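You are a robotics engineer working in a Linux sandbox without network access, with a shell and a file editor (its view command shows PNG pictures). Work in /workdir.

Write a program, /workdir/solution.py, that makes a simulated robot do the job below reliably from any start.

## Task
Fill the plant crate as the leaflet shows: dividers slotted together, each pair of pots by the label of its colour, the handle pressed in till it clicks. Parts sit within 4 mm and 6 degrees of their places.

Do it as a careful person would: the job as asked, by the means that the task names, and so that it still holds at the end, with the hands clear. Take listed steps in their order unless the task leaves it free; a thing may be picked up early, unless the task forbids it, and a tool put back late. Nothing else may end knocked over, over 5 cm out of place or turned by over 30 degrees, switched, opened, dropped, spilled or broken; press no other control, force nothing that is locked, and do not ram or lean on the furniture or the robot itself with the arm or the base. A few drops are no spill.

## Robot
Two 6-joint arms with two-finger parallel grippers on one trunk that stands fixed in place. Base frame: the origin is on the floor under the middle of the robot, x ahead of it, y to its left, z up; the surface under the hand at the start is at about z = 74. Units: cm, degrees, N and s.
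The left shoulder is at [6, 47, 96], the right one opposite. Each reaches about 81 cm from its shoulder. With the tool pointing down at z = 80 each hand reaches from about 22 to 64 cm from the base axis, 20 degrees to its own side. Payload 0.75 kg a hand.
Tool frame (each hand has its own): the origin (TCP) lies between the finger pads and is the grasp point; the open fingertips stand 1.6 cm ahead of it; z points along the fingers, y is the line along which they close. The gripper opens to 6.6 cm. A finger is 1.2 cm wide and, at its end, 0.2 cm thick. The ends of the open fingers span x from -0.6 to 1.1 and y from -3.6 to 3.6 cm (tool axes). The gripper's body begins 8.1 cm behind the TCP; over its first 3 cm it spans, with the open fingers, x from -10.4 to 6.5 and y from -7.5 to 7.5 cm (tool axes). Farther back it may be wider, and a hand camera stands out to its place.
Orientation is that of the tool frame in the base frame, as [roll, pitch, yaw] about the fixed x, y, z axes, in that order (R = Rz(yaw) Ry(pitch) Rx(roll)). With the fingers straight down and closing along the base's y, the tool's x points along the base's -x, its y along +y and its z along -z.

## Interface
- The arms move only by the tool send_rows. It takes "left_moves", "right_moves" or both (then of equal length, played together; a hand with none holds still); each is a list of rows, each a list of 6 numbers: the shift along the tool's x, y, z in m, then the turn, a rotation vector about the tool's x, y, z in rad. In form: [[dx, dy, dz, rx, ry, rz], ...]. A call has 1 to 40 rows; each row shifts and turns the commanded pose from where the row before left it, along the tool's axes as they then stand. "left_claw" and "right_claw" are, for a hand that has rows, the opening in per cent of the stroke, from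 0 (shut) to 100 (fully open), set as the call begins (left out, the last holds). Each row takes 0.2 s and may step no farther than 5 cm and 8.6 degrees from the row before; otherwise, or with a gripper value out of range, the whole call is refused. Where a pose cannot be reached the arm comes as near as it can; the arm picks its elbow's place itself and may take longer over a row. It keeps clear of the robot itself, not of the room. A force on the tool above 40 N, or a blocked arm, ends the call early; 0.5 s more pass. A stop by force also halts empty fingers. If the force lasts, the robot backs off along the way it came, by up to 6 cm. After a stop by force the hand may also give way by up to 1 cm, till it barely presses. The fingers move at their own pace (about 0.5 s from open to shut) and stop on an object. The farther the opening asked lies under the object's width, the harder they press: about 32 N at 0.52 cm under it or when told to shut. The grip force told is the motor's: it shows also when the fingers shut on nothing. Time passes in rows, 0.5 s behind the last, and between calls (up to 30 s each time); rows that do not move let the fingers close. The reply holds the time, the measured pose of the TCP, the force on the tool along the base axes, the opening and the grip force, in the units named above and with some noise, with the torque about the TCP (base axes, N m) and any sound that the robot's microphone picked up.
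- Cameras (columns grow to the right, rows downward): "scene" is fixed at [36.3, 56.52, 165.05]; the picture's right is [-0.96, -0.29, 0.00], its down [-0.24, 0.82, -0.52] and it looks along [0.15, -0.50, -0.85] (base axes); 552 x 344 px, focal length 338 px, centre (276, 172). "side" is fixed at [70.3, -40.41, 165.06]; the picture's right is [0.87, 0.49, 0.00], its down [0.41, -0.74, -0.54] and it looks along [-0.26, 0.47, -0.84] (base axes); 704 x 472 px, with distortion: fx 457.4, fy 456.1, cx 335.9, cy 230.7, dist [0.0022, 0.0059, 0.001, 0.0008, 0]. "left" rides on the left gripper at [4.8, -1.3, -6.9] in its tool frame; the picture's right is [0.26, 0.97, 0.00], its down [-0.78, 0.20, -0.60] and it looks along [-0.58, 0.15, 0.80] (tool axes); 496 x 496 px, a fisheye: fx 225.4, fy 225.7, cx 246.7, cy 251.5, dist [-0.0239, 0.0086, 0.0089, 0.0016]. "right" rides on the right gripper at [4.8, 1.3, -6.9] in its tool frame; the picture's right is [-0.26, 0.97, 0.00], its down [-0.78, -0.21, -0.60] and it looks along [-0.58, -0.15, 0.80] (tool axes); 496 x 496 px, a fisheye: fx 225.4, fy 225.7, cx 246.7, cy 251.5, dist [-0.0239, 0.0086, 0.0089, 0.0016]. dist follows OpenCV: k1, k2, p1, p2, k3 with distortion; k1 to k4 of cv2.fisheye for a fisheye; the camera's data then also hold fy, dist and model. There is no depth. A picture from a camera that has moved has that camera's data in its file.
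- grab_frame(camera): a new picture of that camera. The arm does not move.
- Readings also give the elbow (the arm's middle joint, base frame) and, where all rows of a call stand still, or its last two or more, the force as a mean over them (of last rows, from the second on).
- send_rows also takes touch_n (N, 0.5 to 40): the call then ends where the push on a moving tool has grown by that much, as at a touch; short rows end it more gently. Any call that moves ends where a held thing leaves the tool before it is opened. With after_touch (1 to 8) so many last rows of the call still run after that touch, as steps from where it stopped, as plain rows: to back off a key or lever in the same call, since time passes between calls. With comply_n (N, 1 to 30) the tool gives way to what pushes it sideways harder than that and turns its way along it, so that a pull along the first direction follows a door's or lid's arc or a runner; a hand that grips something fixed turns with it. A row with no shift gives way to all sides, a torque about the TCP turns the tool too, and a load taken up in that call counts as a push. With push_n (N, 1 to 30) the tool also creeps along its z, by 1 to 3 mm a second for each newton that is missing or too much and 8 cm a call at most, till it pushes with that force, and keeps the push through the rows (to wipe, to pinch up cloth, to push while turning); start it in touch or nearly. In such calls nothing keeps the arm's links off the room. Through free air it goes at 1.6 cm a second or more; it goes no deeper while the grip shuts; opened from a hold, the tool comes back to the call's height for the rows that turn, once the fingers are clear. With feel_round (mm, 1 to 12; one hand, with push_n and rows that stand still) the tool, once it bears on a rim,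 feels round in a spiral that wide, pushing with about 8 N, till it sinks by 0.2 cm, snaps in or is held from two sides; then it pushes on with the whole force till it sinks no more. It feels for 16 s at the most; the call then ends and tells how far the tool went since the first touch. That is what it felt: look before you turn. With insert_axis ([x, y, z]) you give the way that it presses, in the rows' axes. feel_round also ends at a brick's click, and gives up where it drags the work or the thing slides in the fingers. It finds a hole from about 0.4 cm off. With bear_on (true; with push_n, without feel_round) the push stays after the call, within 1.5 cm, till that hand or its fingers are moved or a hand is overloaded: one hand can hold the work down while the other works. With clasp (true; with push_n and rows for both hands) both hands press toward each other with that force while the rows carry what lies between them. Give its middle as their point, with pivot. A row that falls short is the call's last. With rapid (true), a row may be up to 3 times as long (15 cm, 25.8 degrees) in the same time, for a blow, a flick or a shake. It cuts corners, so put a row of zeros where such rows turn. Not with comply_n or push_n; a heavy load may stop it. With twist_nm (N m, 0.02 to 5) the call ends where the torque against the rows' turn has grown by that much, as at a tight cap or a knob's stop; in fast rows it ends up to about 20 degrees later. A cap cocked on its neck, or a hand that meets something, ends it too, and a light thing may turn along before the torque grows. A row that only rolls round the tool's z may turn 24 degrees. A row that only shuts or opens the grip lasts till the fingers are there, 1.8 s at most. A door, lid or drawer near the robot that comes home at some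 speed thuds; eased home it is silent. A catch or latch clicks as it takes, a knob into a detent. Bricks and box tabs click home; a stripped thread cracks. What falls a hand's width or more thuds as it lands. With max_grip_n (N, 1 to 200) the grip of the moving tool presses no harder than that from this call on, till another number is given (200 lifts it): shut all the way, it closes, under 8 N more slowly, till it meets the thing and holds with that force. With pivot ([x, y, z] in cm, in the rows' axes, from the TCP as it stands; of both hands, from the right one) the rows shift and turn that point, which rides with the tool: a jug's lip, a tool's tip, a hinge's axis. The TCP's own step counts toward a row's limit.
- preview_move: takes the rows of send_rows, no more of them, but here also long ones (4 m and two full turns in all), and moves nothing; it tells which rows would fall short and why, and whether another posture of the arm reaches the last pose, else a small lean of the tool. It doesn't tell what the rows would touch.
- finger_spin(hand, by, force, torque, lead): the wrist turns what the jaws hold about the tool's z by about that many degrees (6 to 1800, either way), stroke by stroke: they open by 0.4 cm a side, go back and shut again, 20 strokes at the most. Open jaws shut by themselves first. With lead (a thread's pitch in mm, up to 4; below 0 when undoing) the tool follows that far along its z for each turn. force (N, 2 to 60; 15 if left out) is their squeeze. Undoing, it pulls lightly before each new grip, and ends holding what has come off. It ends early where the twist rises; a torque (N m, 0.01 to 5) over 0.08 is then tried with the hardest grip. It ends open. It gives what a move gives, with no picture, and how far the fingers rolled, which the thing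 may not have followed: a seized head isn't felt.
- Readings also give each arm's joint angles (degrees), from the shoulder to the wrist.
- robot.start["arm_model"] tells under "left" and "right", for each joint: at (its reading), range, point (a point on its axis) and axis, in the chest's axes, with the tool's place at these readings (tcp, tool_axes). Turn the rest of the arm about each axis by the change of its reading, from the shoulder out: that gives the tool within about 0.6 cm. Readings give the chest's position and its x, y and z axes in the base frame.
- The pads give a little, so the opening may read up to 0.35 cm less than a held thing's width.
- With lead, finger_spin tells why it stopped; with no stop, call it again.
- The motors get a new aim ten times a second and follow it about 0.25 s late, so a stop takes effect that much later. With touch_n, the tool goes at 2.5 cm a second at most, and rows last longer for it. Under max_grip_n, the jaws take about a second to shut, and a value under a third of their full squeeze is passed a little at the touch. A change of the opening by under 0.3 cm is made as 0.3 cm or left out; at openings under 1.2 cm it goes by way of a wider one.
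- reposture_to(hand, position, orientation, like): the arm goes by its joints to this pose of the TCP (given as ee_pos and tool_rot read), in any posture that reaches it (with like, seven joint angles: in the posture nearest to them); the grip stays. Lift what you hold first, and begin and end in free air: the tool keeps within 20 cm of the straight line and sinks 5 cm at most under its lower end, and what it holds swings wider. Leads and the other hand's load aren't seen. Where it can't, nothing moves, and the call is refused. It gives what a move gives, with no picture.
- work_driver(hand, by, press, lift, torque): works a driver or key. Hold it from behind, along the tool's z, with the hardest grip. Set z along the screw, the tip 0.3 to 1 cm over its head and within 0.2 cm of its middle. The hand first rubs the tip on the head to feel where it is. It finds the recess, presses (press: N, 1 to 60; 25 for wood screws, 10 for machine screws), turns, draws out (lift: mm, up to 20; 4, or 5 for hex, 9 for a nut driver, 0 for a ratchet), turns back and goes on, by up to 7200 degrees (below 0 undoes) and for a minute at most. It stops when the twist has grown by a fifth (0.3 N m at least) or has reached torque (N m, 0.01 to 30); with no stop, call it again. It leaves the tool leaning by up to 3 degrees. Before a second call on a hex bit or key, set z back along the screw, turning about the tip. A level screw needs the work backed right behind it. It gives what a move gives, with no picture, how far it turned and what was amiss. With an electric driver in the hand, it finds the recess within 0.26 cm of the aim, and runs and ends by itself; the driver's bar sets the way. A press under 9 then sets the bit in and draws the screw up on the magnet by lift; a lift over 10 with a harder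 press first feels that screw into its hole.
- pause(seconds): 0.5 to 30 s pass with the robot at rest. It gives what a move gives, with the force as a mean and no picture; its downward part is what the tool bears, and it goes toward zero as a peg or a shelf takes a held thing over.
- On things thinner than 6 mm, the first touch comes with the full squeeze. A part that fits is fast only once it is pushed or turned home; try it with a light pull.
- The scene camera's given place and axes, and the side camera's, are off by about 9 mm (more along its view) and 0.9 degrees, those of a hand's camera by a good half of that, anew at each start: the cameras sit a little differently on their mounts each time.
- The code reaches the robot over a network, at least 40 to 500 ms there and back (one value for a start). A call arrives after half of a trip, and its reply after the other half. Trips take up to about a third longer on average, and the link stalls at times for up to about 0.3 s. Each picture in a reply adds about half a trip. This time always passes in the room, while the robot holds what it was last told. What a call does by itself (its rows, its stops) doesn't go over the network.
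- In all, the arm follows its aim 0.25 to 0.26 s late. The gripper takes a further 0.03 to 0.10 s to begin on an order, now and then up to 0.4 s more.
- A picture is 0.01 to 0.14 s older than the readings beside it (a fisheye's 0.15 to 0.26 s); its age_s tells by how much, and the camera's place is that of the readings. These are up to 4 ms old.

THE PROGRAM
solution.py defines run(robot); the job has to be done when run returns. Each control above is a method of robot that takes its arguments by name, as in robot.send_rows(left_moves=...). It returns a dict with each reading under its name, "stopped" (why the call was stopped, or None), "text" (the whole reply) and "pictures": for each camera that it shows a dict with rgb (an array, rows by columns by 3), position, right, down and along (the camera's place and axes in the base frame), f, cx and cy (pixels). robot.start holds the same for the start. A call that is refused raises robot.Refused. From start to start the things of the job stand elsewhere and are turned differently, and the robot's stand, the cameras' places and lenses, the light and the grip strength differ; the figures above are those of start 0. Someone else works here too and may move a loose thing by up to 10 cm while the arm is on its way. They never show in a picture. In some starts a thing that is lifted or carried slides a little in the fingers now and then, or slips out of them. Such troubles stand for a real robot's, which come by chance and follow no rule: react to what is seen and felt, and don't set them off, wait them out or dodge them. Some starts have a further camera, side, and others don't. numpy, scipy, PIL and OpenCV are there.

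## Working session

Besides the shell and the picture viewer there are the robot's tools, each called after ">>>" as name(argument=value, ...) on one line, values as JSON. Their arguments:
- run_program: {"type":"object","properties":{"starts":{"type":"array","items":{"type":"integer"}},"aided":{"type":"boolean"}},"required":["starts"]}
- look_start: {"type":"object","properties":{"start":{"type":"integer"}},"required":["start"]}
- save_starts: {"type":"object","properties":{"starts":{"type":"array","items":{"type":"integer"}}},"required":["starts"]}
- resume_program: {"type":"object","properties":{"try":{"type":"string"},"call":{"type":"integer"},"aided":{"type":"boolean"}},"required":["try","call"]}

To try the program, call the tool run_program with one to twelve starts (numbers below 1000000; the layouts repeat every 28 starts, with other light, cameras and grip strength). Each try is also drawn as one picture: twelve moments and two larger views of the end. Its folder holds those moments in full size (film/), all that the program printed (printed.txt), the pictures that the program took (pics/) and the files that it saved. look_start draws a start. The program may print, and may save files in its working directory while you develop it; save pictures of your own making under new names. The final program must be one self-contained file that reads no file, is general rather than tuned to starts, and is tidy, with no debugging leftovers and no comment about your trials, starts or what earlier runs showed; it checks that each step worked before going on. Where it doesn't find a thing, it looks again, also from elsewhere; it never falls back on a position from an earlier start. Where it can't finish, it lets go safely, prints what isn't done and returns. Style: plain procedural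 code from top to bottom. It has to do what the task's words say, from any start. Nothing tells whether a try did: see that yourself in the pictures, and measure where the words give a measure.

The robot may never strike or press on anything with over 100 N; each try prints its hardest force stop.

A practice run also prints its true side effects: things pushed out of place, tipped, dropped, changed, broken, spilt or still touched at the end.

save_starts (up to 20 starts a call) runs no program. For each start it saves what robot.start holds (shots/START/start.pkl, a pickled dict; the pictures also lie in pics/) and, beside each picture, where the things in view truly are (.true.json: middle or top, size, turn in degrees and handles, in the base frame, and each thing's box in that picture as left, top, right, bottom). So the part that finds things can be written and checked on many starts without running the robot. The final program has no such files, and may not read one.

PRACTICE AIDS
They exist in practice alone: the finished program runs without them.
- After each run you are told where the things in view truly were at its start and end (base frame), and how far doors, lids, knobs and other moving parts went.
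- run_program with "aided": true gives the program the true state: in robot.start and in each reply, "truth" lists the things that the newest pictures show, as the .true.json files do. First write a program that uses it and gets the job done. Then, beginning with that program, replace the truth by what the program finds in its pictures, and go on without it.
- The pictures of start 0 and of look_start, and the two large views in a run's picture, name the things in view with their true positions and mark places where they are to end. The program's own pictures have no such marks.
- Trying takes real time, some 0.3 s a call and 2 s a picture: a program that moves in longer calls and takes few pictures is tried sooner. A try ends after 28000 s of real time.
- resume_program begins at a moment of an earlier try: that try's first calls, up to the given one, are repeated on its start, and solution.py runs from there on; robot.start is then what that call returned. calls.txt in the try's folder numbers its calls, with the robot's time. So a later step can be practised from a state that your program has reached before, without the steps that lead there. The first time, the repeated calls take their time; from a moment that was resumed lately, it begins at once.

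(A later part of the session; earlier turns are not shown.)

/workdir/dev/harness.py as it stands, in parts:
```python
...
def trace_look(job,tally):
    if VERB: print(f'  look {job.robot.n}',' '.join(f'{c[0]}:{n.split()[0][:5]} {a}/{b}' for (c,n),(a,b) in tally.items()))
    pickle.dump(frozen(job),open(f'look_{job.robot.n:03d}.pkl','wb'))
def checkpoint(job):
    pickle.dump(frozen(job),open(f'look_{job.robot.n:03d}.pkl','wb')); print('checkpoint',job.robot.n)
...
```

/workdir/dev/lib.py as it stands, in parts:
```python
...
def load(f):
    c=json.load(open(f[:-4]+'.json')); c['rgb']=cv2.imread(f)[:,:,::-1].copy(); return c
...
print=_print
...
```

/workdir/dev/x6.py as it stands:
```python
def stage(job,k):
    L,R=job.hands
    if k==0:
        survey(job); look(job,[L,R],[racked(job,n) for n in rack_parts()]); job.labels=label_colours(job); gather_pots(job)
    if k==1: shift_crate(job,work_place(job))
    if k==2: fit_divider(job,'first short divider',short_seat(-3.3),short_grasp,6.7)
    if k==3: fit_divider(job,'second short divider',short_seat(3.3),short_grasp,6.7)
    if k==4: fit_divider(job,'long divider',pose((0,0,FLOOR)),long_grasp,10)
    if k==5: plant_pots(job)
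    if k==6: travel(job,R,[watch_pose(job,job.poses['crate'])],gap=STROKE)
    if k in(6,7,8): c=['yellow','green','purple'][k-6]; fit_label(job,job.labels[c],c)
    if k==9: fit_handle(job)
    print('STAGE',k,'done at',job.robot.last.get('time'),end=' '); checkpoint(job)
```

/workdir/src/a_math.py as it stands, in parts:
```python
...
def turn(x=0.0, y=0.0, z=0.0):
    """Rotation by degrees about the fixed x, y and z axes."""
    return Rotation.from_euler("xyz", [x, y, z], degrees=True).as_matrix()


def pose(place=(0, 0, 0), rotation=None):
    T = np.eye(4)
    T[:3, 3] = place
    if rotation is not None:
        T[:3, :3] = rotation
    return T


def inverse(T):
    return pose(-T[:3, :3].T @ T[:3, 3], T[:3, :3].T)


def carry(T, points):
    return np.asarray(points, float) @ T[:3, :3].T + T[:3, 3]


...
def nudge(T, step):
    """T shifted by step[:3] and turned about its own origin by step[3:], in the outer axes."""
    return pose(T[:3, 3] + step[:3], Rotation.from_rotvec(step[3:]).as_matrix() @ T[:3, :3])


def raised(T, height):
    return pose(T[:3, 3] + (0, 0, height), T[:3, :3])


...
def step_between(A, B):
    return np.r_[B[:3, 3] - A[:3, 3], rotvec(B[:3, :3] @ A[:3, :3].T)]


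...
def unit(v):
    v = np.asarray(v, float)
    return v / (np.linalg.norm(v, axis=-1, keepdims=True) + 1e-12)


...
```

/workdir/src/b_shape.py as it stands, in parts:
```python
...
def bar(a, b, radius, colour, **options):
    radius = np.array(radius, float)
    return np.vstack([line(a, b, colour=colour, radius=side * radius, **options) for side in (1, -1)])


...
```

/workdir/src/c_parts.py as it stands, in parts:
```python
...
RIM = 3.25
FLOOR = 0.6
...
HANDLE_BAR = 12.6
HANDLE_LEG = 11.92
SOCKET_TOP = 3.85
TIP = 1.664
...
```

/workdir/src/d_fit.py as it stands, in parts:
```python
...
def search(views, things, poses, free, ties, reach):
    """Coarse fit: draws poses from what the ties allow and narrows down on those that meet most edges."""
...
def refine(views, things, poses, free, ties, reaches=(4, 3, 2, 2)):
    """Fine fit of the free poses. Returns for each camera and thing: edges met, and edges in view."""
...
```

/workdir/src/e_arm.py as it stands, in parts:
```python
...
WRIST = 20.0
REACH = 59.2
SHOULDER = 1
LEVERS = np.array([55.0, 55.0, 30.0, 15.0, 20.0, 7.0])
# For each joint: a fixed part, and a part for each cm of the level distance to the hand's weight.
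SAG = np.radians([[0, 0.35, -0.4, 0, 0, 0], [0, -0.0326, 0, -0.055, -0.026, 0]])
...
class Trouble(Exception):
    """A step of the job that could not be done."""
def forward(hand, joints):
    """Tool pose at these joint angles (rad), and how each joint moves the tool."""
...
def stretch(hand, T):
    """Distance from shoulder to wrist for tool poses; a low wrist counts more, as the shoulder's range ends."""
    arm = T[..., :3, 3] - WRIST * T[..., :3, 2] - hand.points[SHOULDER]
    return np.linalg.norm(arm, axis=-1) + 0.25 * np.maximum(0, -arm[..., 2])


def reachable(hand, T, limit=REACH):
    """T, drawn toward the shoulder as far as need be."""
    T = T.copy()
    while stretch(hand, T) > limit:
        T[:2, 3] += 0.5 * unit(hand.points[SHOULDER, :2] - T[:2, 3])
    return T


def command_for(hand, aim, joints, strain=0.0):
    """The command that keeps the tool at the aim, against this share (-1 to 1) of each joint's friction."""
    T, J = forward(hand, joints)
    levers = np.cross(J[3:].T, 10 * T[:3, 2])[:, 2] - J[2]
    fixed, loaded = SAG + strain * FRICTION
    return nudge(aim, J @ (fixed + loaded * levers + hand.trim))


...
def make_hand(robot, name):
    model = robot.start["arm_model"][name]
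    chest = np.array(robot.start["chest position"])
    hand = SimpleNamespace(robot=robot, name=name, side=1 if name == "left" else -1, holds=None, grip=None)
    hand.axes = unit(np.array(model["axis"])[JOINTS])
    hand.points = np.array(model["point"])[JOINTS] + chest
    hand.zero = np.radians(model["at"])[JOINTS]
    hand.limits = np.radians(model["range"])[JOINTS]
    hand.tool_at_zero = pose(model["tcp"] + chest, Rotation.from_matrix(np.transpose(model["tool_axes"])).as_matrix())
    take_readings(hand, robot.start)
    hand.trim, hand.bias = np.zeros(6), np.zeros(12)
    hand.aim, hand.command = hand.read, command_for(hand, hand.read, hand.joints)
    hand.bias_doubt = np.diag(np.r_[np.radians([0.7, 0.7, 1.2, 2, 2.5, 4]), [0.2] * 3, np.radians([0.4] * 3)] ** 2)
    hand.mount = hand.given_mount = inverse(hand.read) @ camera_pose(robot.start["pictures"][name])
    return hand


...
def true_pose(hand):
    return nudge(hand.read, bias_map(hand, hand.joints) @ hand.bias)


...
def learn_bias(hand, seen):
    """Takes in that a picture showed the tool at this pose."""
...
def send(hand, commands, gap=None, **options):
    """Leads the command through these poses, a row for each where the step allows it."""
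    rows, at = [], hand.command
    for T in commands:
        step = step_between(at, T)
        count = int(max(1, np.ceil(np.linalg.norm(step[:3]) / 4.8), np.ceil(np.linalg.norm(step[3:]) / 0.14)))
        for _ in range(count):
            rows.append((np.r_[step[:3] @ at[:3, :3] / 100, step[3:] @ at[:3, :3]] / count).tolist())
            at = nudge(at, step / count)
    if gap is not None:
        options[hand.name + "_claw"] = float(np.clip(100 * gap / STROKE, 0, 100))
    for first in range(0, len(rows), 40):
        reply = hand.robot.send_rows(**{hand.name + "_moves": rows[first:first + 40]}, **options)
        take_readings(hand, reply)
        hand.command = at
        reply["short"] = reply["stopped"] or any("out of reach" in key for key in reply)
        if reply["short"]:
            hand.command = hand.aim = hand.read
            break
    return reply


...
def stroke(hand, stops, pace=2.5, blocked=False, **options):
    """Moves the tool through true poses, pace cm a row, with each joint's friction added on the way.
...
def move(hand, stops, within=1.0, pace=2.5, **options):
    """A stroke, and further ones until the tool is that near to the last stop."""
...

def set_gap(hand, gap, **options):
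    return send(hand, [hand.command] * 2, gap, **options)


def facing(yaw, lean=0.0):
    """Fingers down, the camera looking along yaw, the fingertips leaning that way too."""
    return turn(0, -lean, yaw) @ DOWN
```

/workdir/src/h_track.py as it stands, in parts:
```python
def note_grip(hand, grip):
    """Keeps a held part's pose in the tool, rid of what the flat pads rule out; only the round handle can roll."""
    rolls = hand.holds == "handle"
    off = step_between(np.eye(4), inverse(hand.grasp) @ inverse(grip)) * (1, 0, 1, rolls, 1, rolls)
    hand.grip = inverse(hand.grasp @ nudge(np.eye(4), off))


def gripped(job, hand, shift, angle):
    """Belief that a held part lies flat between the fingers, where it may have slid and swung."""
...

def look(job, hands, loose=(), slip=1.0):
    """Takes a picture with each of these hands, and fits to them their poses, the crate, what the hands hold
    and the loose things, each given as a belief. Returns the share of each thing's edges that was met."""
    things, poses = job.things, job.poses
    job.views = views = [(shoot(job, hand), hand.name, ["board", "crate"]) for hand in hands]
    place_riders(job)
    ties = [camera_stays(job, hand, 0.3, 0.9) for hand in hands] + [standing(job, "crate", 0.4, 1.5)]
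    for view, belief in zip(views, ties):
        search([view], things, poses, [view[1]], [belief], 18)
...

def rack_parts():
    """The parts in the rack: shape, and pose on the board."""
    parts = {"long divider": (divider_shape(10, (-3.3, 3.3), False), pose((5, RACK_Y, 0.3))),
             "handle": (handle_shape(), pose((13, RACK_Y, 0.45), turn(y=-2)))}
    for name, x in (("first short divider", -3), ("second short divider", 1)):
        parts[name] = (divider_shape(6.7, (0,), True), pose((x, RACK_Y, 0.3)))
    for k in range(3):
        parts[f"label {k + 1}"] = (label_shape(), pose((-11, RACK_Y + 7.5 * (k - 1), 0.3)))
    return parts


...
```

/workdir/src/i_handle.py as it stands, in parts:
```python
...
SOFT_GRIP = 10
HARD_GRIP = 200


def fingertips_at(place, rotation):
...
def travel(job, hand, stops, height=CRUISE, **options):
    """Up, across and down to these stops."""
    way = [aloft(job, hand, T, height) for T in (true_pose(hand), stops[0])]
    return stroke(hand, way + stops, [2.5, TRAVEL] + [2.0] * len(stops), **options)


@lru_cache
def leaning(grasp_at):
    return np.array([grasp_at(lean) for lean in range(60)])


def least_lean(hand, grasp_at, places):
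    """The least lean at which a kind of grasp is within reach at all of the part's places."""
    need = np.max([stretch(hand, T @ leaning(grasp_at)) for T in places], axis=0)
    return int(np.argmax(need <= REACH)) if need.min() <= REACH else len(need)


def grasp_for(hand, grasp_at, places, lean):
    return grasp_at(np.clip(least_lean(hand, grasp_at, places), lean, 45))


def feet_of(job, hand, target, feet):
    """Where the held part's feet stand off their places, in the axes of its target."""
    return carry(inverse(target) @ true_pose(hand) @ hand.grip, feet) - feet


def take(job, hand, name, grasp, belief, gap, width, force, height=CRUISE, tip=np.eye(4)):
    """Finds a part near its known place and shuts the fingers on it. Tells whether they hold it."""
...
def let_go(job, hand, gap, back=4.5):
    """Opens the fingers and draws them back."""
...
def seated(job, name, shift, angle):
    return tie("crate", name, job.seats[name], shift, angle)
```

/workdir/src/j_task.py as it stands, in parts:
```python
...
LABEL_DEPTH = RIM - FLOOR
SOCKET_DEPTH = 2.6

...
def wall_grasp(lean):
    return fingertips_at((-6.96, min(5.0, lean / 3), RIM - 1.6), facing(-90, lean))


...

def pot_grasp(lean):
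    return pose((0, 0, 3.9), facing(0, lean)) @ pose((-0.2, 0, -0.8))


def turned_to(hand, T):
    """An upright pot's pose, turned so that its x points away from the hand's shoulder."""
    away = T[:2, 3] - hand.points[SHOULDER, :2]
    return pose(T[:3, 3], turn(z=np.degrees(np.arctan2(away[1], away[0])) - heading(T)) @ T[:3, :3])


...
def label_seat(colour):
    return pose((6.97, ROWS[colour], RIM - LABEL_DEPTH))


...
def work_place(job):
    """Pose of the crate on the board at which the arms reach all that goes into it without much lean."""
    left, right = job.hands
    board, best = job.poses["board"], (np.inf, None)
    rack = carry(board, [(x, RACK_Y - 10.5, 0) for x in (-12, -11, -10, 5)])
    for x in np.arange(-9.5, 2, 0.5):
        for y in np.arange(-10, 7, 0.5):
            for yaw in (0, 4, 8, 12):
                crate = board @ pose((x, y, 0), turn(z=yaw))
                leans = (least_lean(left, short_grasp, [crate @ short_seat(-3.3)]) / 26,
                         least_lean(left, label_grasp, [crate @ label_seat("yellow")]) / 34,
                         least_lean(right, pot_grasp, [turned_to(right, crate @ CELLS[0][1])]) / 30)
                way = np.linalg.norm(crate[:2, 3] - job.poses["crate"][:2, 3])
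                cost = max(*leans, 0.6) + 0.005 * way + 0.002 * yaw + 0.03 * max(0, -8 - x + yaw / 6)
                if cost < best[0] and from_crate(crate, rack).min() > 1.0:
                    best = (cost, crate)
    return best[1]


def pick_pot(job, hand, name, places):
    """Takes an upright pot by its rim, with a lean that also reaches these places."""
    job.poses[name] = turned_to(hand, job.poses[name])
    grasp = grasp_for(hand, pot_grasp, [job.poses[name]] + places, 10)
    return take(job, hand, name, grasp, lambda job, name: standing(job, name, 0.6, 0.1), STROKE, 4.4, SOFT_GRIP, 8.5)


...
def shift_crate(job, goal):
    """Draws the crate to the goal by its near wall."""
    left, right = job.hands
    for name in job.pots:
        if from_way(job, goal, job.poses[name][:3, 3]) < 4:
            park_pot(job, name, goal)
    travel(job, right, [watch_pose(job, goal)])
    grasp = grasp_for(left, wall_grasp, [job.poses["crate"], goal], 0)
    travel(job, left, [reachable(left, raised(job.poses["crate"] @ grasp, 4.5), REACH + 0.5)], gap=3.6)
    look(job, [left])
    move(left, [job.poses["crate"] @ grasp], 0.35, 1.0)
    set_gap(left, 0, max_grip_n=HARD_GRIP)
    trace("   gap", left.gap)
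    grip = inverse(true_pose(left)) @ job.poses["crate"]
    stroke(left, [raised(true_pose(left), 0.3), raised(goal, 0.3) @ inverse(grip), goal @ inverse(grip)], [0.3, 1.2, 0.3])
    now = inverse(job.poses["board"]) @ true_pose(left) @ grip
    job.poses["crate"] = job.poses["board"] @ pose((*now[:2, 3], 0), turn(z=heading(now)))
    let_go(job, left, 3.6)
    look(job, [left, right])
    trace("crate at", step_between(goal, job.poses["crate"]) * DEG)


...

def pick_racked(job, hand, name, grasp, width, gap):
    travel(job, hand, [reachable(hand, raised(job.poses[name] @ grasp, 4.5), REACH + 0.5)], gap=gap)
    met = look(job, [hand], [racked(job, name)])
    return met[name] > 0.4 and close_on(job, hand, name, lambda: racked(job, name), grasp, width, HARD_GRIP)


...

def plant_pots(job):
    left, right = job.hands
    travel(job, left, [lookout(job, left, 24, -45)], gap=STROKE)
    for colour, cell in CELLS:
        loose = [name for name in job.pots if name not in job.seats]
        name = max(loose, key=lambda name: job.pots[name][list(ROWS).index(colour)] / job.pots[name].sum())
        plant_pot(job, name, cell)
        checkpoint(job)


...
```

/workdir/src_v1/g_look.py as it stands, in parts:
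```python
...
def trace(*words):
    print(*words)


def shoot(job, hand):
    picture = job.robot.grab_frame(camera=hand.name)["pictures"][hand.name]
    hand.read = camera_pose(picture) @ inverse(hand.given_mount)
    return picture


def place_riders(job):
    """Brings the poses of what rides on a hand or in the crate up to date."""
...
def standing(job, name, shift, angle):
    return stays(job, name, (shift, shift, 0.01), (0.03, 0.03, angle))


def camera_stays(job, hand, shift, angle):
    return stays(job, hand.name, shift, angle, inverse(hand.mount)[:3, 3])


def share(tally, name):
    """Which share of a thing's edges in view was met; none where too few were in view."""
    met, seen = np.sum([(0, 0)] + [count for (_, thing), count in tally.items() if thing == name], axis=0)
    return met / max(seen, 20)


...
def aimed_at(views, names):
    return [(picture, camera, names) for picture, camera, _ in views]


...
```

```bash
cd /workdir && cat runs/026_start3/log.txt
```

```text
lean 14 15
  look 24 l:board 145/181 l:handl 182/212
   grasp miss [ 1.79  0.27  0.01  0.05 -0.19 -0.09]
   gap 1.64
  look 27 l:board 89/107 l:handl 102/123
True
  look 31 l:board 102/136 l:crate 161/179 l:handl 86/140 r:board 162/207 r:crate 176/215 r:handl 82/143
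checkpoint 31
0 hover [-0.6  0.6  5.3 -1.3  0.6  4.7]
  look 34 l:board 94/123 l:crate 182/196 l:handl 107/142 r:board 161/207 r:crate 183/217 r:handl 113/142
   seen [-6.3  1.   6.3 -4.9  1.   5. ]
   down [ 1.4 -2.  -3.9  0.8 -2.  -1. ]
  look 37 l:board 82/106 l:crate 166/188 l:handl 97/130 r:board 163/213 r:crate 181/213 r:handl 95/133
   seen [-1.5  0.3 -1.8 -0.3  0.3 -3.7]
1 hover [-0.6  0.3  4.3 -0.5  0.3  3.8]
  look 42 l:board 86/113 l:crate 171/178 l:handl 103/138 r:board 165/214 r:crate 181/214 r:handl 105/141
   seen [0.  0.1 4.6 0.7 0.1 4.1]
   down [ 0.1 -0.3 -9.1  1.  -0.3 -8. ]
  look 45 l:board 72/94 l:crate 164/183 l:handl 93/125 r:board 160/214 r:crate 178/210 r:handl 95/130
   seen [-0.4 -0.6 -9.8 -0.  -0.6 -7.7]
2 hover [-0.6  1.4  4.6 -0.2  1.4  3.6]
  look 51 l:board 87/115 l:crate 170/179 l:handl 102/137 r:board 156/207 r:crate 176/217 r:handl 103/141
   seen [0.3 1.9 4.4 1.  1.9 3.8]
   down [ -0.6   1.2 -10.5   0.7   1.2 -10.7]
  look 54 l:board 77/96 l:crate 166/187 l:handl 101/126 r:board 156/206 r:crate 176/211 r:handl 98/129
   seen [ -0.8  -0.  -10.9   0.1  -0.   -9.3]
3 hover [0.4 1.1 5.8 0.4 1.1 5.4]
  look 59 l:board 91/118 l:crate 170/178 l:handl 101/138 r:board 149/207 r:crate 172/216 r:handl 112/141
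   seen [0.8 1.3 6.  1.2 1.3 6. ]
   down [ -0.2   0.1 -12.2  -0.2   0.1 -11.8]
  look 62 l:board 74/91 l:crate 174/188 l:handl 96/126 r:board 153/208 r:crate 169/210 r:handl 105/128
   seen [ -0.7  -0.9 -12.9  -0.7  -0.9 -11.3]
4 hover [-0.7  1.   4.3 -0.4  1.   3.9]
  look 66 l:board 93/120 l:crate 169/177 l:handl 100/138 r:board 156/207 r:crate 177/214 r:handl 105/141
   seen [-0.4  1.7  4.5  0.4  1.7  4.7]
   down [ -0.4   0.5 -10.    0.6   0.5 -10.3]
  look 69 l:board 78/99 l:crate 166/188 l:handl 95/127 r:board 153/212 r:crate 168/210 r:handl 98/128
   seen [-0.4  0.1 -9.7  0.4  0.1 -9.5]
checkpoint 69
   press -2 [  0.8  -0.1 -19.6   0.2  -0.1 -19.8] [8.0, -11.1, 0.5] 
  look 72 l:board 72/87 l:crate 172/188 l:handl 98/122 r:board 155/217 r:crate 170/211 r:handl 93/125
   seen [ -0.1  -0.4 -18.9  -0.6  -0.4 -19.2] [([43.1, 1.9, 83.7], -78.0, 0)]
   press -3 [  2.   -2.8 -20.9   0.7  -2.8 -17.4] [-12.8, 17.7, -1.4] 
  look 75 l:board 69/81 l:crate 163/179 l:handl 95/118 r:board 159/222 r:crate 165/210 r:handl 100/125
   seen [  0.7  -0.4 -20.2  -0.1  -0.4 -20.5] [([43.2, 1.9, 83.7], -78.0, 0)]
   press -4 [  4.2  -5.4 -24.1   2.5  -5.3 -18.3] [4.8, -8.7, 13.6] 
  look 78 l:board 69/76 l:crate 144/165 l:handl 75/108 r:board 162/222 r:crate 164/208 r:handl 92/123
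   seen [  1.2  -0.7 -20.6   0.6  -0.7 -21.6] [([43.3, 1.9, 83.6], -78.0, 0)]
   press -5 [  7.7  -6.7 -25.5   5.8  -6.5 -17.9] [0.6, -1.5, 17.9] 
  look 81 l:board 63/73 l:crate 127/134 l:handl 65/96 r:board 164/218 r:crate 165/212 r:handl 90/122
   seen [  2.4  -0.9 -21.2   1.8  -0.9 -21.4] [([43.4, 1.8, 83.6], -78.0, 1)]
  KEY 82 heard snap
   press -6 [  8.9  -9.8 -28.3   5.4  -9.6 -18. ] [-5.8, 6.6, 19.1] 
  look 84 l:board 64/72 l:crate 97/119 l:handl 65/94 r:board 163/217 r:crate 160/213 r:handl 86/123
   seen [  4.1  -0.9 -23.    2.7  -0.9 -20.9] [([43.5, 1.5, 83.6], -78.0, 1)]
   press -7 [ 14.2  -7.1 -50.1  11.9  -7.  -42.7] [-2.9, 8.8, 10.3] 
  look 87 l:board 52/63 l:crate 24/104 l:handl 3/45 r:board 143/176 r:crate 170/213 r:handl 27/110
   seen [ 12.6  -4.7 -61.1   7.5  -4.5 -50.7] [([43.5, 1.5, 83.6], -78.0, 0)]
   press -8 [  5.2  -7.1 -61.4   3.   -7.  -54.7] [-4.9, 4.5, 12.3] 
  look 90 l:board 58/61 l:crate 47/111 l:handl 6/43 r:board 145/196 r:crate 170/217 r:handl 41/108
   seen [  7.6  -2.8 -56.2   0.3  -2.6 -48.7] [([43.7, 1.1, 83.6], -77.0, 0)]
```

```bash
cd /workdir/dev && cat > an5.py <<'E'
from lib import *
log=pickle.load(open('/workdir/runs/026_start3/press.pkl','rb'))
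D=np.array([l[0] for l in log]); T=[]
for d,J,f,t in log:
    T.append(J[:3].T@np.array(f)/100+J[3:].T@np.array(t))
T=np.array(T); print(np.degrees(D)); print(T)
for j in range(6):
    A=np.c_[D[:,j],np.ones(len(D))]; c=np.linalg.lstsq(A,-T[:,j],rcond=None)[0]; print(j,c,(A@c+T[:,j]))
E
python3 an5.py; cat an3.py an4.py | head -50
```

```text
[[-0.01 -1.92 -0.41  0.05 -0.09  0.18]
 [-0.01 -0.89 -0.41  0.   -0.12  0.38]
 [-0.05 -0.15 -0.36  0.15 -0.2   0.43]
 [-0.01  0.53  0.04  0.52 -0.66  0.54]
 [-0.03  1.49 -0.05  0.38 -0.61  0.95]
 [ 0.61 -0.12  0.2   0.72 -0.05  0.89]
 [-0.01  0.1  -0.34  0.11 -0.17  0.5 ]]
[[  0.37  -0.83  -2.9   -0.24  -2.34  -0.  ]
 [ -0.75   2.08   5.33   0.13   4.17   0.03]
 [  0.94  -7.94  -6.18  -0.6   -1.71  -0.07]
 [  0.29  -9.96  -5.78  -0.82  -0.39  -0.14]
 [  0.22 -10.11  -3.84  -0.89   1.25  -0.2 ]
 [ -1.57  -5.6   -1.45  -0.91   0.82  -0.3 ]
 [  0.7   -6.87  -2.63  -0.32   0.46  -0.12]]
0 [174.35  -0.24] [ 0.08 -1.01  0.54  0.03 -0.11  0.04  0.43]
1 [206.14   6.1 ] [-1.64  4.97 -2.39 -1.96  1.35  0.09 -0.43]
2 [235.7    3.27] [-1.31  6.91 -4.38 -2.33 -0.79  2.65 -0.75]
3 [71.9   0.17] [ 0.    0.31 -0.24  0.   -0.23  0.17 -0.01]
4 [-8.1  -0.36] [-2.69  3.82 -2.04 -0.65  0.98  0.46  0.12]
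5 [20.85 -0.09] [-0.02  0.08 -0.   -0.03  0.07 -0.07 -0.03]
from lib import *
import sys
for f in sorted(glob.glob('/workdir/runs/024*/log.pkl')):
  L=pickle.load(open(f,'rb'))
  for nm in('left','right'):
    rows=[]
    for name,q,T,fr,s,axes,points,zero,t0 in L:
        if name!=nm: continue
        h=SimpleNamespace(axes=axes,points=points,zero=zero,tool_at_zero=t0); J=forward(h,q)[1]
        rows.append((np.abs(J[2]),np.degrees(fr),np.degrees(s),(J[2]-np.cross(J[3:].T,T[:3,2]*10)[:,2])))
    lev=np.array([r[3] for r in rows]); F=np.array([r[1] for r in rows]); S=np.array([r[2] for r in rows])
    print(f[-16:-8],nm)
    for j in range(6):
        x=np.abs(lev[:,j]); y=F[:,:,j].mean(1); z=S[:,:,j].mean(1)
        p=np.polyfit(x,y,1) if x.std()>1 else np.array([0,y.mean()]); ps=np.polyfit(lev[:,j],z,1) if x.std()>1 else np.array([0,z.mean()])
        print(f'  J{j} lever {x.min():.0f}..{x.max():.0f} f={p[1]:.2f}+{p[0]:.4f}x res {np.std(y-np.polyval(p,x)):.2f} rep {np.std(F[:,0,j]-F[:,1,j])/1.4:.2f} | sag={ps[1]:.2f}+{ps[0]:.4f}x res {np.std(z-np.polyval(ps,lev[:,j])):.2f} mean {z.mean():.2f}')
from lib import *
from scipy.optimize import least_squares
sets=[]
for f in sorted(glob.glob('/workdir/runs/024*/log.pkl')):
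  L=pickle.load(open(f,'rb')); st=start(int(f.split('start')[1].split('/')[0]))
  for nm in('left','right'):
    rows=[]; T0=pose(st[nm+'_ee_pos'],turn(*st[nm+'_tool_rot']))
    for name,q,T,fr,s,axes,points,zero,t0 in L:
        if name!=nm: continue
        h=SimpleNamespace(axes=axes,points=points,zero=zero,tool_at_zero=t0); J=forward(h,q)[1]
        lev=-(J[2]-np.cross(J[3:].T,T[:3,2]*10)[:,2])
        M=np.eye(6); M[:3,3:]=-skew(T[:3,3]-T0[:3,3])
        rows.append((lev,np.degrees(s.mean(0)),np.linalg.solve(J,M),np.degrees(fr.mean(0)),q))
    sets.append((nm,rows,T0)); print(nm,st[nm+'_tool_rot'])
n=len(sets)
def res(p):
    out=[]
    for k,(nm,rows,T0) in enumerate(sets):
        e=p[6*k:6*k+6]
        for lev,s,A,fr,q in rows:
            out.append((s+np.degrees(A@e)-p[6*n:6*n+6]*lev-p[6*n+6:]*(0,1,1,0,0,0))/np.array([.05,.1,.12,.1,.1,.1]))
    return np.r_[np.ravel(out),p[6*n:]*1e-3]
r=least_squares(res,np.zeros(6*n+12)); p=r.x
print('slope',p[6*n:6*n+6].round(4).tolist(),'const',p[6*n+6:]); print('rms',(r.fun[:-12].reshape(-1,6)*np.array([.05,.1,.12,.1,.1,.1])).std(0))
for k,(nm,rows,T0) in enumerate(sets): print(nm,p[6*k:6*k+6]*MM, np.degrees(rotvec(DOWN@T0[:3,:3].T)))
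lev=np.array([x[0] for _,rows,_ in sets for x in rows]); F=np.array([x[3] for _,rows,_ in sets for x in rows])
print(np.polyfit(lev[:,1],F[:,1],1).round(4).tolist(),F.mean(0),lev.mean(0))
```

```bash
cd /workdir && python3 - <<'E'
p='src/e_arm.py'; s=open(p).read()
s=s.replace("REACH = 59.2\n","REACH = 59.2\nFOLDED = 29.0\n")
s=s.replace("# For each joint: a fixed part","STIFFNESS = np.array([2e4, 2e4, 2e4, 7e3, 7e3, 2e3])\n# For each joint: a fixed part")
s=s.replace('''    """T, drawn toward the shoulder as far as need be."""
    T = T.copy()
    while stretch(hand, T) > limit:
        T[:2, 3] += 0.5 * unit(hand.points[SHOULDER, :2] - T[:2, 3])
    return T
''','''    """T, shifted toward the shoulder or away from it as far as need be."""
    T, inward = T.copy(), unit(hand.points[SHOULDER, :2] - T[:2, 3])
    for _ in range(80):
        T[:2, 3] += 0.5 * inward * (int(stretch(hand, T) > limit) - int(stretch(hand, T) < FOLDED))
    return T
''')
s=s.replace('''def command_for(hand, aim, joints, strain=0.0):
    """The command that keeps the tool at the aim, against this share (-1 to 1) of each joint's friction."""''','''def command_for(hand, aim, joints, strain=0.0, push=0.0):
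    """The command that keeps the tool at the aim, against this share (-1 to 1) of each joint's friction,
    and makes it push down with so many newtons."""''')
s=s.replace('''    return nudge(aim, J @ (fixed + loaded * levers + hand.trim))''','''    bent = joints + fixed + loaded * levers + hand.trim - push * J[2] / STIFFNESS
    return nudge(aim, step_between(T, forward(hand, bent)[0]))''')
s=s.replace('''        hand.command = at
        reply["short"]''','''        hand.command = at
        hand.heard += str(reply.get("heard", ""))
        reply["short"]''')
s=s.replace("holds=None, grip=None)","holds=None, heard=\"\")")
s=s.replace("side=1 if name == \"left\" else -1, ","")
s=s.replace('''def set_gap(''','''def bear_down(hand, forces):
    """Pushes straight down where the tool is, with one force after the other."""
    return send(hand, [command_for(hand, hand.read, hand.joints, push=force) for force in forces])


def set_gap(''')
open(p,'w').write(s)

p='src/h_track.py'; s=open(p).read()
a=s.index('def look('); b=s.index('def rack_parts')
s=s[:a]+'''def find_again(job, views, belief):
    """Searches these views for the thing of a belief. Returns the share of its edges that is then met."""
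    name = belief[1]
    views, reach = aimed_at(views, [name]), int(np.clip(50 * belief[3][:3].max(), 8, 60))
    search(views, job.things, job.poses, [name], [belief], reach)
    return share(refine(views, job.things, job.poses, [name], [belief], (4, 2)), name)


def find_held(job, hand):
    """Finds a held part, searching wider if it has slid. Returns the belief about it."""
    best = (0, hand.grip)
    for slide in (1, 3, 8):
        tool = job.poses[hand.name] @ inverse(hand.mount)
        job.poses[hand.holds] = tool @ hand.grip
        for part in {1: [1]}.get(slide, [slide, slide / 3]):
            met = find_again(job, job.views, gripped(job, hand, 0.15 * part, 1.5 * part))
        best = max(best, (met - 0.05 * (slide > 1), inverse(tool) @ job.poses[hand.holds]), key=lambda fit: fit[0])
        if best[0] > 0.6:
            break
        trace("   held?", slide, round(met, 2))
    job.poses[hand.holds] = tool @ best[1]
    return gripped(job, hand, 0.3, 3)


def look(job, hands, loose=()):
    """Takes a picture with each of these hands, and fits to them their poses, the crate, what the hands hold
    and the loose things, each given as a belief. Returns the share of each thing's edges that was met."""
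    things, poses = job.things, job.poses
    job.views = views = [(shoot(job, hand), hand.name, ["board", "crate"]) for hand in hands]
    place_riders(job)
    ties = [camera_stays(job, hand, 0.3, 0.9) for hand in hands]
    for view, belief in zip(views, ties):
        search([view], things, poses, [view[1]], [belief], 18)
    ties.append(standing(job, "crate", 0.4, 1.5))
    search(aimed_at(views, ["crate"]), things, poses, ["crate"], ties[-1:], 20)
    for name, seat in job.seats.items():
        poses[name] = poses["crate"] @ seat
    for belief in loose:
        find_again(job, views, belief)
    ties += list(loose) + [find_held(job, hand) for hand in hands if hand.holds]
    free = [belief[1] for belief in ties]
    tally = refine(aimed_at(views, ["board"] + free[len(hands):]), things, poses, free, ties, (5, 3, 2, 2))
    met = {name: share(tally, name) for name in things}
    for hand in hands:
        tool = poses[hand.name] @ inverse(hand.mount)
        if hand.holds and met[hand.holds] > 0.35:
            note_grip(hand, inverse(tool) @ poses[hand.holds])
        learn_bias(hand, tool)
    for name in set(free) & set(job.seats):
        if met[name] > 0.35:
            job.seats[name] = inverse(poses["crate"]) @ poses[name]
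    place_riders(job)
    trace_look(job, tally)
    return met


'''+s[b:]
open(p,'w').write(s)

p='src/i_handle.py'; s=open(p).read()
a=s.index('@lru_cache'); b=s.index('def feet_of')
s=s[:a]+'''@lru_cache
def leaning(grasp_at):
    return np.array([grasp_at(lean) for lean in LEANS])


def best_lean(hand, grasp_at, places, wish=0):
    """The lean nearest to the wish at which a kind of grasp is within reach at all of the part's places."""
    need = np.array([stretch(hand, T @ leaning(grasp_at)) for T in places])
    beyond = np.maximum(need - REACH, FOLDED - need).max(0).clip(0)
    return LEANS[np.argmin(100 * beyond + np.abs(LEANS - wish))]


'''+s[b:]
s=s.replace("HARD_GRIP = 200\n","HARD_GRIP = 200\nLEANS = np.arange(-20, 46)\n")
open(p,'w').write(s)

p='src/j_task.py'; s=open(p).read()
s=s.replace("least_lean(","best_lean(")
s=s.replace("grasp = grasp_for(hand, pot_grasp, [job.poses[name]] + places, 10)","grasp = pot_grasp(best_lean(hand, pot_grasp, [job.poses[name]] + places, 10))")
s=s.replace('grasp = grasp_for(left, wall_grasp, [job.poses["crate"], goal], 0)','grasp = wall_grasp(best_lean(left, wall_grasp, [job.poses["crate"], goal]))')
s=s.replace("SOCKET_DEPTH = 2.6","SOCKET_DEPTH = 2.2")
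s=s.replace('''def pot_grasp(''','''def press_grasp(lean):
    """The fingertips astride the handle's bar."""
    return pose((0, 0, HANDLE_BAR + 0.85), facing(-90, lean)) @ pose((-0.775 if lean > 0 else 0.2, 0, -TIP))


def pot_grasp(''')
a=s.index('def pick_racked'); b=s.index('def plant_pots')
s=s[:a]+'''def fetch(job, name, mouth, grasp_at, lean, width, gap, tip=0.0):
    """Takes a part from the rack and brings it over its opening in the crate."""
    left, right = job.hands
    tip = pose(rotation=turn(y=tip))
    places = [raised(job.poses[name] @ tip, 3), job.poses["crate"] @ raised(mouth, 0.6)]
    grasp = grasp_at(best_lean(left, grasp_at, places, lean))
    if not take(job, left, name, grasp, racked, gap, width, HARD_GRIP, tip=tip):
        raise Trouble(name + " not picked")
    stroke(left, [raised(true_pose(left), 3.4)], 0.7)
    travel(job, left, [holding_at(job, left, mouth, (0, 0, 1.5))])
    look(job, [left, right])
    checkpoint(job)


def holding_at(job, hand, place, offset=(0, 0, 0), tilt=None, pivot=np.zeros(3)):
    """Tool pose with the held part so far off a place in the crate, and tilted about a point of its own."""
    return job.poses["crate"] @ place @ pose(pivot + offset, tilt) @ pose(-pivot) @ inverse(hand.grip)


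def draw_out(job, hand, mouth, feet):
    """Lifts a held part till its feet are clear of their openings."""
    hand.aim = hand.read
    stroke(hand, [raised(true_pose(hand), 1.2 - feet_of(job, hand, mouth, feet)[:, 2].min())], 0.7, True)


def tip_in(job, mouth, feet, side, sway):
    """Tilts a held plate, sets its low edge down short of its opening, slides it across and to and fro
    till it drops in, and stands it up."""
    left, right = job.hands
    edge, tilt = np.array([side, 0, 0]), turn(y=15 * np.sign(side))
    across = np.sign(side)

    for attempt in range(8):
        move(left, [holding_at(job, left, mouth, (-0.25 * across, 0, 0.5), tilt, edge)], 0.25, 1.0)
        look(job, [left])
        trace("   hover", attempt, feet_of(job, left, mouth, feet + edge).ravel() * 10)
        way = [(-0.25, 0, 0.3), (-0.25, 0, -0.4), (0.3, 0, -0.6), (0.25, sway, -0.7), (0.2, -sway, -0.8)]
        stops = [holding_at(job, left, mouth, (x * across, y, z), tilt, edge) for x, y, z in way]
        crate = job.poses["crate"]
        stroke(left, stops + [holding_at(job, left, mouth, (0.05 * across, 0, -1.2))], [0.3, 0.25, 0.15, 0.2, 0.2, 0.4], True)
        look(job, [left, right])
        off = feet_of(job, left, mouth, feet)
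        trace("   tipped", off.ravel() * 10, "crate", (step_between(crate, job.poses["crate"]) * MM)[[0, 1, 5]])
        if off[:, 2].max() < -0.3 and np.abs(off[:, :2]).max() < 0.35:
            return
        draw_out(job, left, mouth, feet)
    raise Trouble(left.holds + " not entered")


def lower_plate(job, seat, feet):
    """Lowers a held plate to its seat, wiggling it where it catches."""
    left = job.hands[0]
    wiggle = []
    for attempt in range(6):
        stroke(left, [holding_at(job, left, seat, offset) for offset in wiggle + [(0, 0, -0.3 - 0.15 * attempt)]], 0.3, True)
        look(job, [left])
        off = feet_of(job, left, seat, feet)
        trace("   lowered", off.ravel() * 10)
        if off[:, 2].max() < 0.15:
            return
        size, depth = 0.2 + 0.05 * attempt, off[:, 2].max() - 0.7
        wiggle = [(x * size, y * size, depth) for x, y in ((0, 1), (0, -1), (1, 0), (-1, 0), (1, 1), (-1, -1))]
    raise Trouble(left.holds + " not seated")


def leave_in(job, hand, seat, gap, shift, angle):
    """Lets go of a part at its seat. Returns how far its corners then are from their places."""
    name = hand.holds
    job.seats[name] = inverse(job.poses["crate"]) @ true_pose(hand) @ hand.grip
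    let_go(job, hand, gap)
    met = look(job, [hand], [seated(job, name, shift, angle)])[name]
    trace(name, "seated", step_between(seat, job.seats[name]) * MM, round(met, 2))


def fit_divider(job, name, seat, grasp_at, half, side, tip=0.0):
    mouth, feet = raised(seat, RIM - FLOOR), np.array([(0, half, 0), (0, -half, 0)])
    fetch(job, name, mouth, grasp_at, 10, 0.35, 2.4, tip)
    tip_in(job, mouth, feet, 0.2 * side, 0.3)
    lower_plate(job, seat, feet)
    leave_in(job, job.hands[0], seat, 2.0, 0.1, 0.7)


def fit_label(job, name, colour):
    seat, feet = label_seat(colour), np.zeros((1, 3))
    mouth = raised(seat, LABEL_DEPTH)
    fetch(job, name, mouth, label_grasp, 16, 0.25, 2.4)
    tip_in(job, mouth, feet, -0.145, 0.0)
    lower_plate(job, seat, feet)
    leave_in(job, job.hands[0], seat, 2.0, (0.05, 0.05, 0.3), 1.5)


def fit_handle(job):
    left, right = job.hands
    name, mouth, feet = "handle", pose((0, 0, SOCKET_TOP)), np.array([(0, HANDLE_LEG, 0), (0, -HANDLE_LEG, 0)])
    seat = raised(mouth, -SOCKET_DEPTH)
    fetch(job, name, mouth, handle_grasp, 15, 1.7, 4.5)
    for attempt in range(8):
        for _ in range(3):
            move(left, [holding_at(job, left, mouth, (0, 0, 0.5))], 0.15, 0.5)
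            look(job, [left, right])
            trace("   hover", attempt, feet_of(job, left, mouth, feet).ravel() * 10)
            if np.abs(feet_of(job, left, mouth, feet)[:, :2]).max() < 0.2:
                break
        stroke(left, [holding_at(job, left, mouth, (0, 0, -1.1))], 0.25, True)
        look(job, [left, right])
        off = feet_of(job, left, mouth, feet)
        trace("   down", off.ravel() * 10)
        if off[:, 2].max() < -0.5 and np.abs(off[:, :2]).max() < 0.35:
            break
        draw_out(job, left, mouth, feet)
    else:
        raise Trouble("handle not entered")
    left.heard = ""
    stroke(left, [holding_at(job, left, seat, (0, 0, -0.5))], 0.4, True)
    look(job, [left, right])
    trace("   lowered", feet_of(job, left, seat, feet).ravel() * 10)
    leave_in(job, left, seat, 4.5, 0.15, 1.0)
    checkpoint(job)
    press_handle(job, seat)


def press_handle(job, seat):
    left, right = job.hands
    name = "handle"
    grasp = press_grasp(best_lean(left, press_grasp, [raised(job.poses[name], 2)], 5))
    move(left, [raised(job.poses[name] @ grasp, 1.5)], 0.5, 1.5, gap=1.1)
    look(job, [left, right], [seated(job, name, 0.1, 0.7)])
    move(left, [raised(job.poses[name] @ grasp, 0.4)], 0.2, 0.6)
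    stroke(left, [raised(job.poses[name] @ grasp, -0.3)], 0.3, True)
    top = left.read
    for force in range(12, 45, 6):
        if "snap" in left.heard:
            break
        reply = send(left, [command_for(left, top, left.joints, push=force + more) for more in (-4, -2, 0, 0)])
        trace("   press", force, step_between(top, left.read) * MM, reply["left_contact_force"], left.gap)
        if reply["short"] or left.read[2, 3] < top[2, 3] - 2:
            break
    send(left, [command_for(left, top, left.joints, push=push) for push in (force / 2, 0)])
    left.aim = top
    stroke(left, [raised(true_pose(left), 4)], 1.5)
    look(job, [left, right], [seated(job, name, 0.15, 1.0)])
    trace(name, "pressed", step_between(seat, job.seats[name]) * MM, left.heard)


def plant_pot(job, name, cell):
    hand = job.hands[1]
    seat = inverse(job.poses["crate"]) @ turned_to(hand, job.poses["crate"] @ cell)
    if not pick_pot(job, hand, name, [job.poses["crate"] @ raised(seat, 3)]):
        raise Trouble("pot not picked")
    travel(job, hand, [holding_at(job, hand, seat, (0, 0, 3.6))], 7.5)
    look(job, [hand])
    for _ in range(3):
        move(hand, [holding_at(job, hand, seat, (0, 0, 0.5))], 0.2, 0.8)
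        look(job, [hand])
        off = feet_of(job, hand, seat, np.zeros((1, 3)))[0]
        trace("   pot over", off * 10)
        if np.linalg.norm(off[:2]) < 0.2:
            break
    stroke(hand, [holding_at(job, hand, seat, (0, 0, -0.2))], 0.3, True)
    leave_in(job, hand, seat, 5.8, (0.3, 0.3, 0.05), 0.3)


'''+s[b:]
open(p,'w').write(s)
p='src/i_handle.py'; s=open(p).read()
s=s.replace('''def feet_of(job, hand, target, feet):
    """Where the held part's feet stand off their places, in the axes of its target."""
    return carry(inverse(target) @ true_pose(hand) @ hand.grip, feet) - feet''','''def feet_of(job, hand, place, feet):
    """How far the held part's feet are from where they would be at a place in the crate, in that place's axes."""
    return carry(inverse(job.poses["crate"] @ place) @ true_pose(hand) @ hand.grip, feet) - feet''')
open(p,'w').write(s)
p='src/e_arm.py'; s=open(p).read()
a=s.index('def bear_down'); b=s.index('def set_gap(')
s=s[:a]+s[b:]
open(p,'w').write(s)
p='dev/x6.py'; s=open(p).read()
s=s.replace("short_grasp,6.7)","short_grasp,6.7,1)").replace("long_grasp,10)","long_grasp,10,-1,-5)")
open(p,'w').write(s)
E
cat dev/x7.py; ./mk.sh dev/x6.py dev/x7.py
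```

```text
def run(robot):
    job=new_job(robot)
    for k in range(10): stage(job,k)
```

>>> run_program(starts=[0,3,21], aided=true)

```text
start 0: the program crashed; ended at 25 s after 14 calls; force stops 0; side effects: none; picture: runs/027_start0/film.png
truly, at the start (base frame, cm): short divider middle [44.5, 33.3, 76.8], turned -90.0 degrees; short divider middle [48.5, 33.3, 76.8], turned -90.0 degrees; long divider middle [52.5, 33.3, 76.8], turned -90.0 degrees; potted purple pup middle [58.3, -21.3, 78.3], turned 169.0 degrees; potted purple pup middle [38.8, -33.4, 78.3], turned -112.0 degrees; purple label middle [36.5, 25.8, 79.8], turned -90.0 degrees; potted green pup middle [35.6, 2.8, 78.3], turned 161.0 degrees; potted green pup middle [52.1, -30.1, 78.3], turned -109.0 degrees; green label middle [36.5, 40.8, 79.8], turned -90.0 degrees; potted yellow pup middle [34.3, -11.2, 78.3], turned -84.0 degrees; potted yellow pup middle [48.0, -14.1, 78.3], turned 111.0 degrees; yellow label middle [36.5, 33.3, 79.8], turned -90.0 degrees; crate handle middle [60.3, 33.3, 82.4], turned -90.0 degrees; blue potting board middle [47.5, 4.8, 76.1], turned -90.0 degrees; plant crate middle [52.0, 4.8, 77.1], turned -90.0 degrees
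truly, at the end (base frame, cm): short divider middle [44.5, 33.3, 76.8], turned -90.0 degrees; short divider middle [48.5, 33.3, 76.8], turned -90.0 degrees; long divider middle [52.5, 33.3, 76.8], turned -90.0 degrees; potted purple pup middle [58.3, -21.3, 78.3], turned 170.0 degrees; potted purple pup middle [38.8, -33.4, 78.3], turned -112.0 degrees; purple label middle [36.5, 25.8, 79.8], turned -90.0 degrees; potted green pup middle [35.6, 2.8, 78.3], turned 161.0 degrees; potted green pup middle [52.1, -30.1, 78.3], turned -109.0 degrees; green label middle [36.5, 40.8, 79.8], turned -90.0 degrees; potted yellow pup middle [39.4, -8.8, 78.3], turned -110.0 degrees; potted yellow pup middle [48.0, -14.1, 78.3], turned 111.0 degrees; yellow label middle [36.5, 33.3, 79.8], turned -90.0 degrees; crate handle middle [60.3, 33.3, 82.4], turned -90.0 degrees; blue potting board middle [47.5, 4.8, 76.1], turned -90.0 degrees; plant crate middle [52.0, 4.8, 77.1], turned -90.0 degrees
Traceback (most recent call last):
  File "solution.py", line 1512, in run
    for k in range(10): stage(job,k)
                        ~~~~~^^^^^^^
  File "solution.py", line 1501, in stage
    if k==1: shift_crate(job,work_place(job))
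             ~~~~~~~~~~~^^^^^^^^^^^^^^^^^^^^^
  File "solution.py", line 1242, in shift_crate
    park_pot(job, name, goal)
    ~~~~~~~~^^^^^^^^^^^^^^^^^
  File "solution.py", line 1228, in park_pot
    raise Trouble("pot not picked")
<run_path>.Trouble: pot not picked

start 3: the program ran to its end; ended at 444 s after 262 calls; force stops 0; side effects: none; picture: runs/027_start3/film.png
truly, at the start (base frame, cm): short divider middle [49.5, 28.3, 76.8], turned -90.0 degrees; short divider middle [53.5, 28.3, 76.8], turned -90.0 degrees; long divider middle [57.5, 28.3, 76.8], turned -90.0 degrees; potted purple pup middle [56.5, -28.7, 78.3], turned -90.0 degrees; potted purple pup middle [62.9, -42.1, 78.3], turned -112.0 degrees; purple label middle [41.5, 20.8, 79.8], turned -90.0 degrees; potted green pup middle [51.1, -38.3, 78.3], turned -12.0 degrees; potted green pup middle [64.3, -29.1, 78.3], turned -67.0 degrees; green label middle [41.5, 35.8, 79.8], turned -90.0 degrees; potted yellow pup middle [41.5, -32.5, 78.3], turned 58.0 degrees; potted yellow pup middle [40.2, -20.9, 78.3], turned -131.0 degrees; yellow label middle [41.5, 28.3, 79.8], turned -90.0 degrees; crate handle middle [65.3, 28.3, 82.4], turned -90.0 degrees; blue potting board middle [52.5, -0.2, 76.1], turned -90.0 degrees; plant crate middle [57.0, -0.2, 77.1], turned -90.0 degrees
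truly, at the end (base frame, cm): short divider middle [44.2, -1.7, 77.1], turned 12.0 degrees; short divider middle [42.8, 4.8, 77.1], turned 13.0 degrees; long divider middle [43.6, 1.5, 77.1], turned -77.0 degrees; potted purple pup middle [39.0, 7.3, 78.9], turned -51.0 degrees; potted purple pup middle [45.4, 8.8, 78.9], turned -62.0 degrees; purple label middle [48.9, 9.5, 80.1], turned -77.0 degrees; potted green pup middle [40.4, 0.8, 78.9], turned 29.0 degrees; potted green pup middle [46.9, 2.3, 78.9], turned -34.0 degrees; green label middle [50.3, 3.1, 80.1], turned -77.0 degrees; potted yellow pup middle [41.8, -5.6, 78.9], turned 86.0 degrees; potted yellow pup middle [48.4, -4.0, 78.9], turned -123.0 degrees; yellow label middle [51.8, -3.4, 80.1], turned -77.0 degrees; crate handle middle [43.5, 1.6, 83.6], turned -77.0 degrees; plant crate middle [43.5, 1.6, 77.1], turned -77.0 degrees; blue potting board middle [52.5, -0.2, 76.1], turned -90.0 degrees

start 21: the program crashed; ended at 214 s after 117 calls; force stops 0; side effects: crate long is still touched; picture: runs/027_start21/film.png
truly, at the start (base frame, cm): short divider middle [39.5, 28.3, 76.8], turned -90.0 degrees; short divider middle [43.5, 28.3, 76.8], turned -90.0 degrees; long divider middle [47.5, 28.3, 76.8], turned -90.0 degrees; potted purple pup middle [47.2, -37.5, 78.3], turned -51.0 degrees; potted purple pup middle [28.7, -30.5, 78.3], turned 93.0 degrees; purple label middle [31.5, 20.8, 79.8], turned -90.0 degrees; potted green pup middle [28.6, -2.1, 78.3], turned -116.0 degrees; potted green pup middle [57.4, -31.8, 78.3], turned -50.0 degrees; green label middle [31.5, 35.8, 79.8], turned -90.0 degrees; potted yellow pup middle [39.4, -32.3, 78.3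], turned -118.0 degrees; potted yellow pup middle [30.6, -9.4, 78.3], turned 113.0 degrees; yellow label middle [31.5, 28.3, 79.8], turned -90.0 degrees; crate handle middle [55.3, 28.3, 82.4], turned -90.0 degrees; blue potting board middle [42.5, -0.2, 76.1], turned -90.0 degrees; plant crate middle [47.0, -0.2, 77.1], turned -90.0 degrees
truly, at the end (base frame, cm): short divider middle [38.7, -4.5, 77.1], turned -2.0 degrees; short divider middle [39.0, 2.1, 77.1], turned -2.0 degrees; long divider middle [38.9, -1.3, 77.1], turned -92.0 degrees; potted purple pup middle [47.2, -37.5, 78.3], turned -51.0 degrees; potted purple pup middle [28.7, -30.5, 78.3], turned 93.0 degrees; purple label middle [31.5, 20.8, 79.8], turned -90.0 degrees; potted green pup middle [32.7, -18.4, 78.3], turned -132.0 degrees; potted green pup middle [57.4, -31.8, 78.3], turned -50.0 degrees; green label middle [31.5, 35.8, 79.8], turned -90.0 degrees; potted yellow pup middle [39.4, -32.3, 78.3], turned -118.0 degrees; potted yellow pup middle [41.6, -20.2, 78.3], turned 93.0 degrees; yellow label middle [31.5, 28.3, 79.8], turned -90.0 degrees; crate handle middle [55.3, 28.3, 82.4], turned -90.0 degrees; plant crate middle [38.8, -1.2, 77.1], turned -92.0 degrees; blue potting board middle [42.5, -0.2, 76.1], turned -90.0 degrees; crate leaflet middle [76.0, -1.7, 87.3], turned -83.0 degrees
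Traceback (most recent call last):
  File "solution.py", line 1512, in run
    for k in range(10): stage(job,k)
                        ~~~~~^^^^^^^
  File "solution.py", line 1504, in stage
    if k==4: fit_divider(job,'long divider',pose((0,0,FLOOR)),long_grasp,10,-1,-5)
             ~~~~~~~~~~~^^^^^^^^^^^^^^^^^^^^^^^^^^^^^^^^^^^^^^^^^^^^^^^^^^^^^^^^^^
  File "solution.py", line 1342, in fit_divider
    lower_plate(job, seat, feet)
    ~~~~~~~~~~~^^^^^^^^^^^^^^^^^
  File "solution.py", line 1326, in lower_plate
    raise Trouble(left.holds + " not seated")
<run_path>.Trouble: long divider not seated
```

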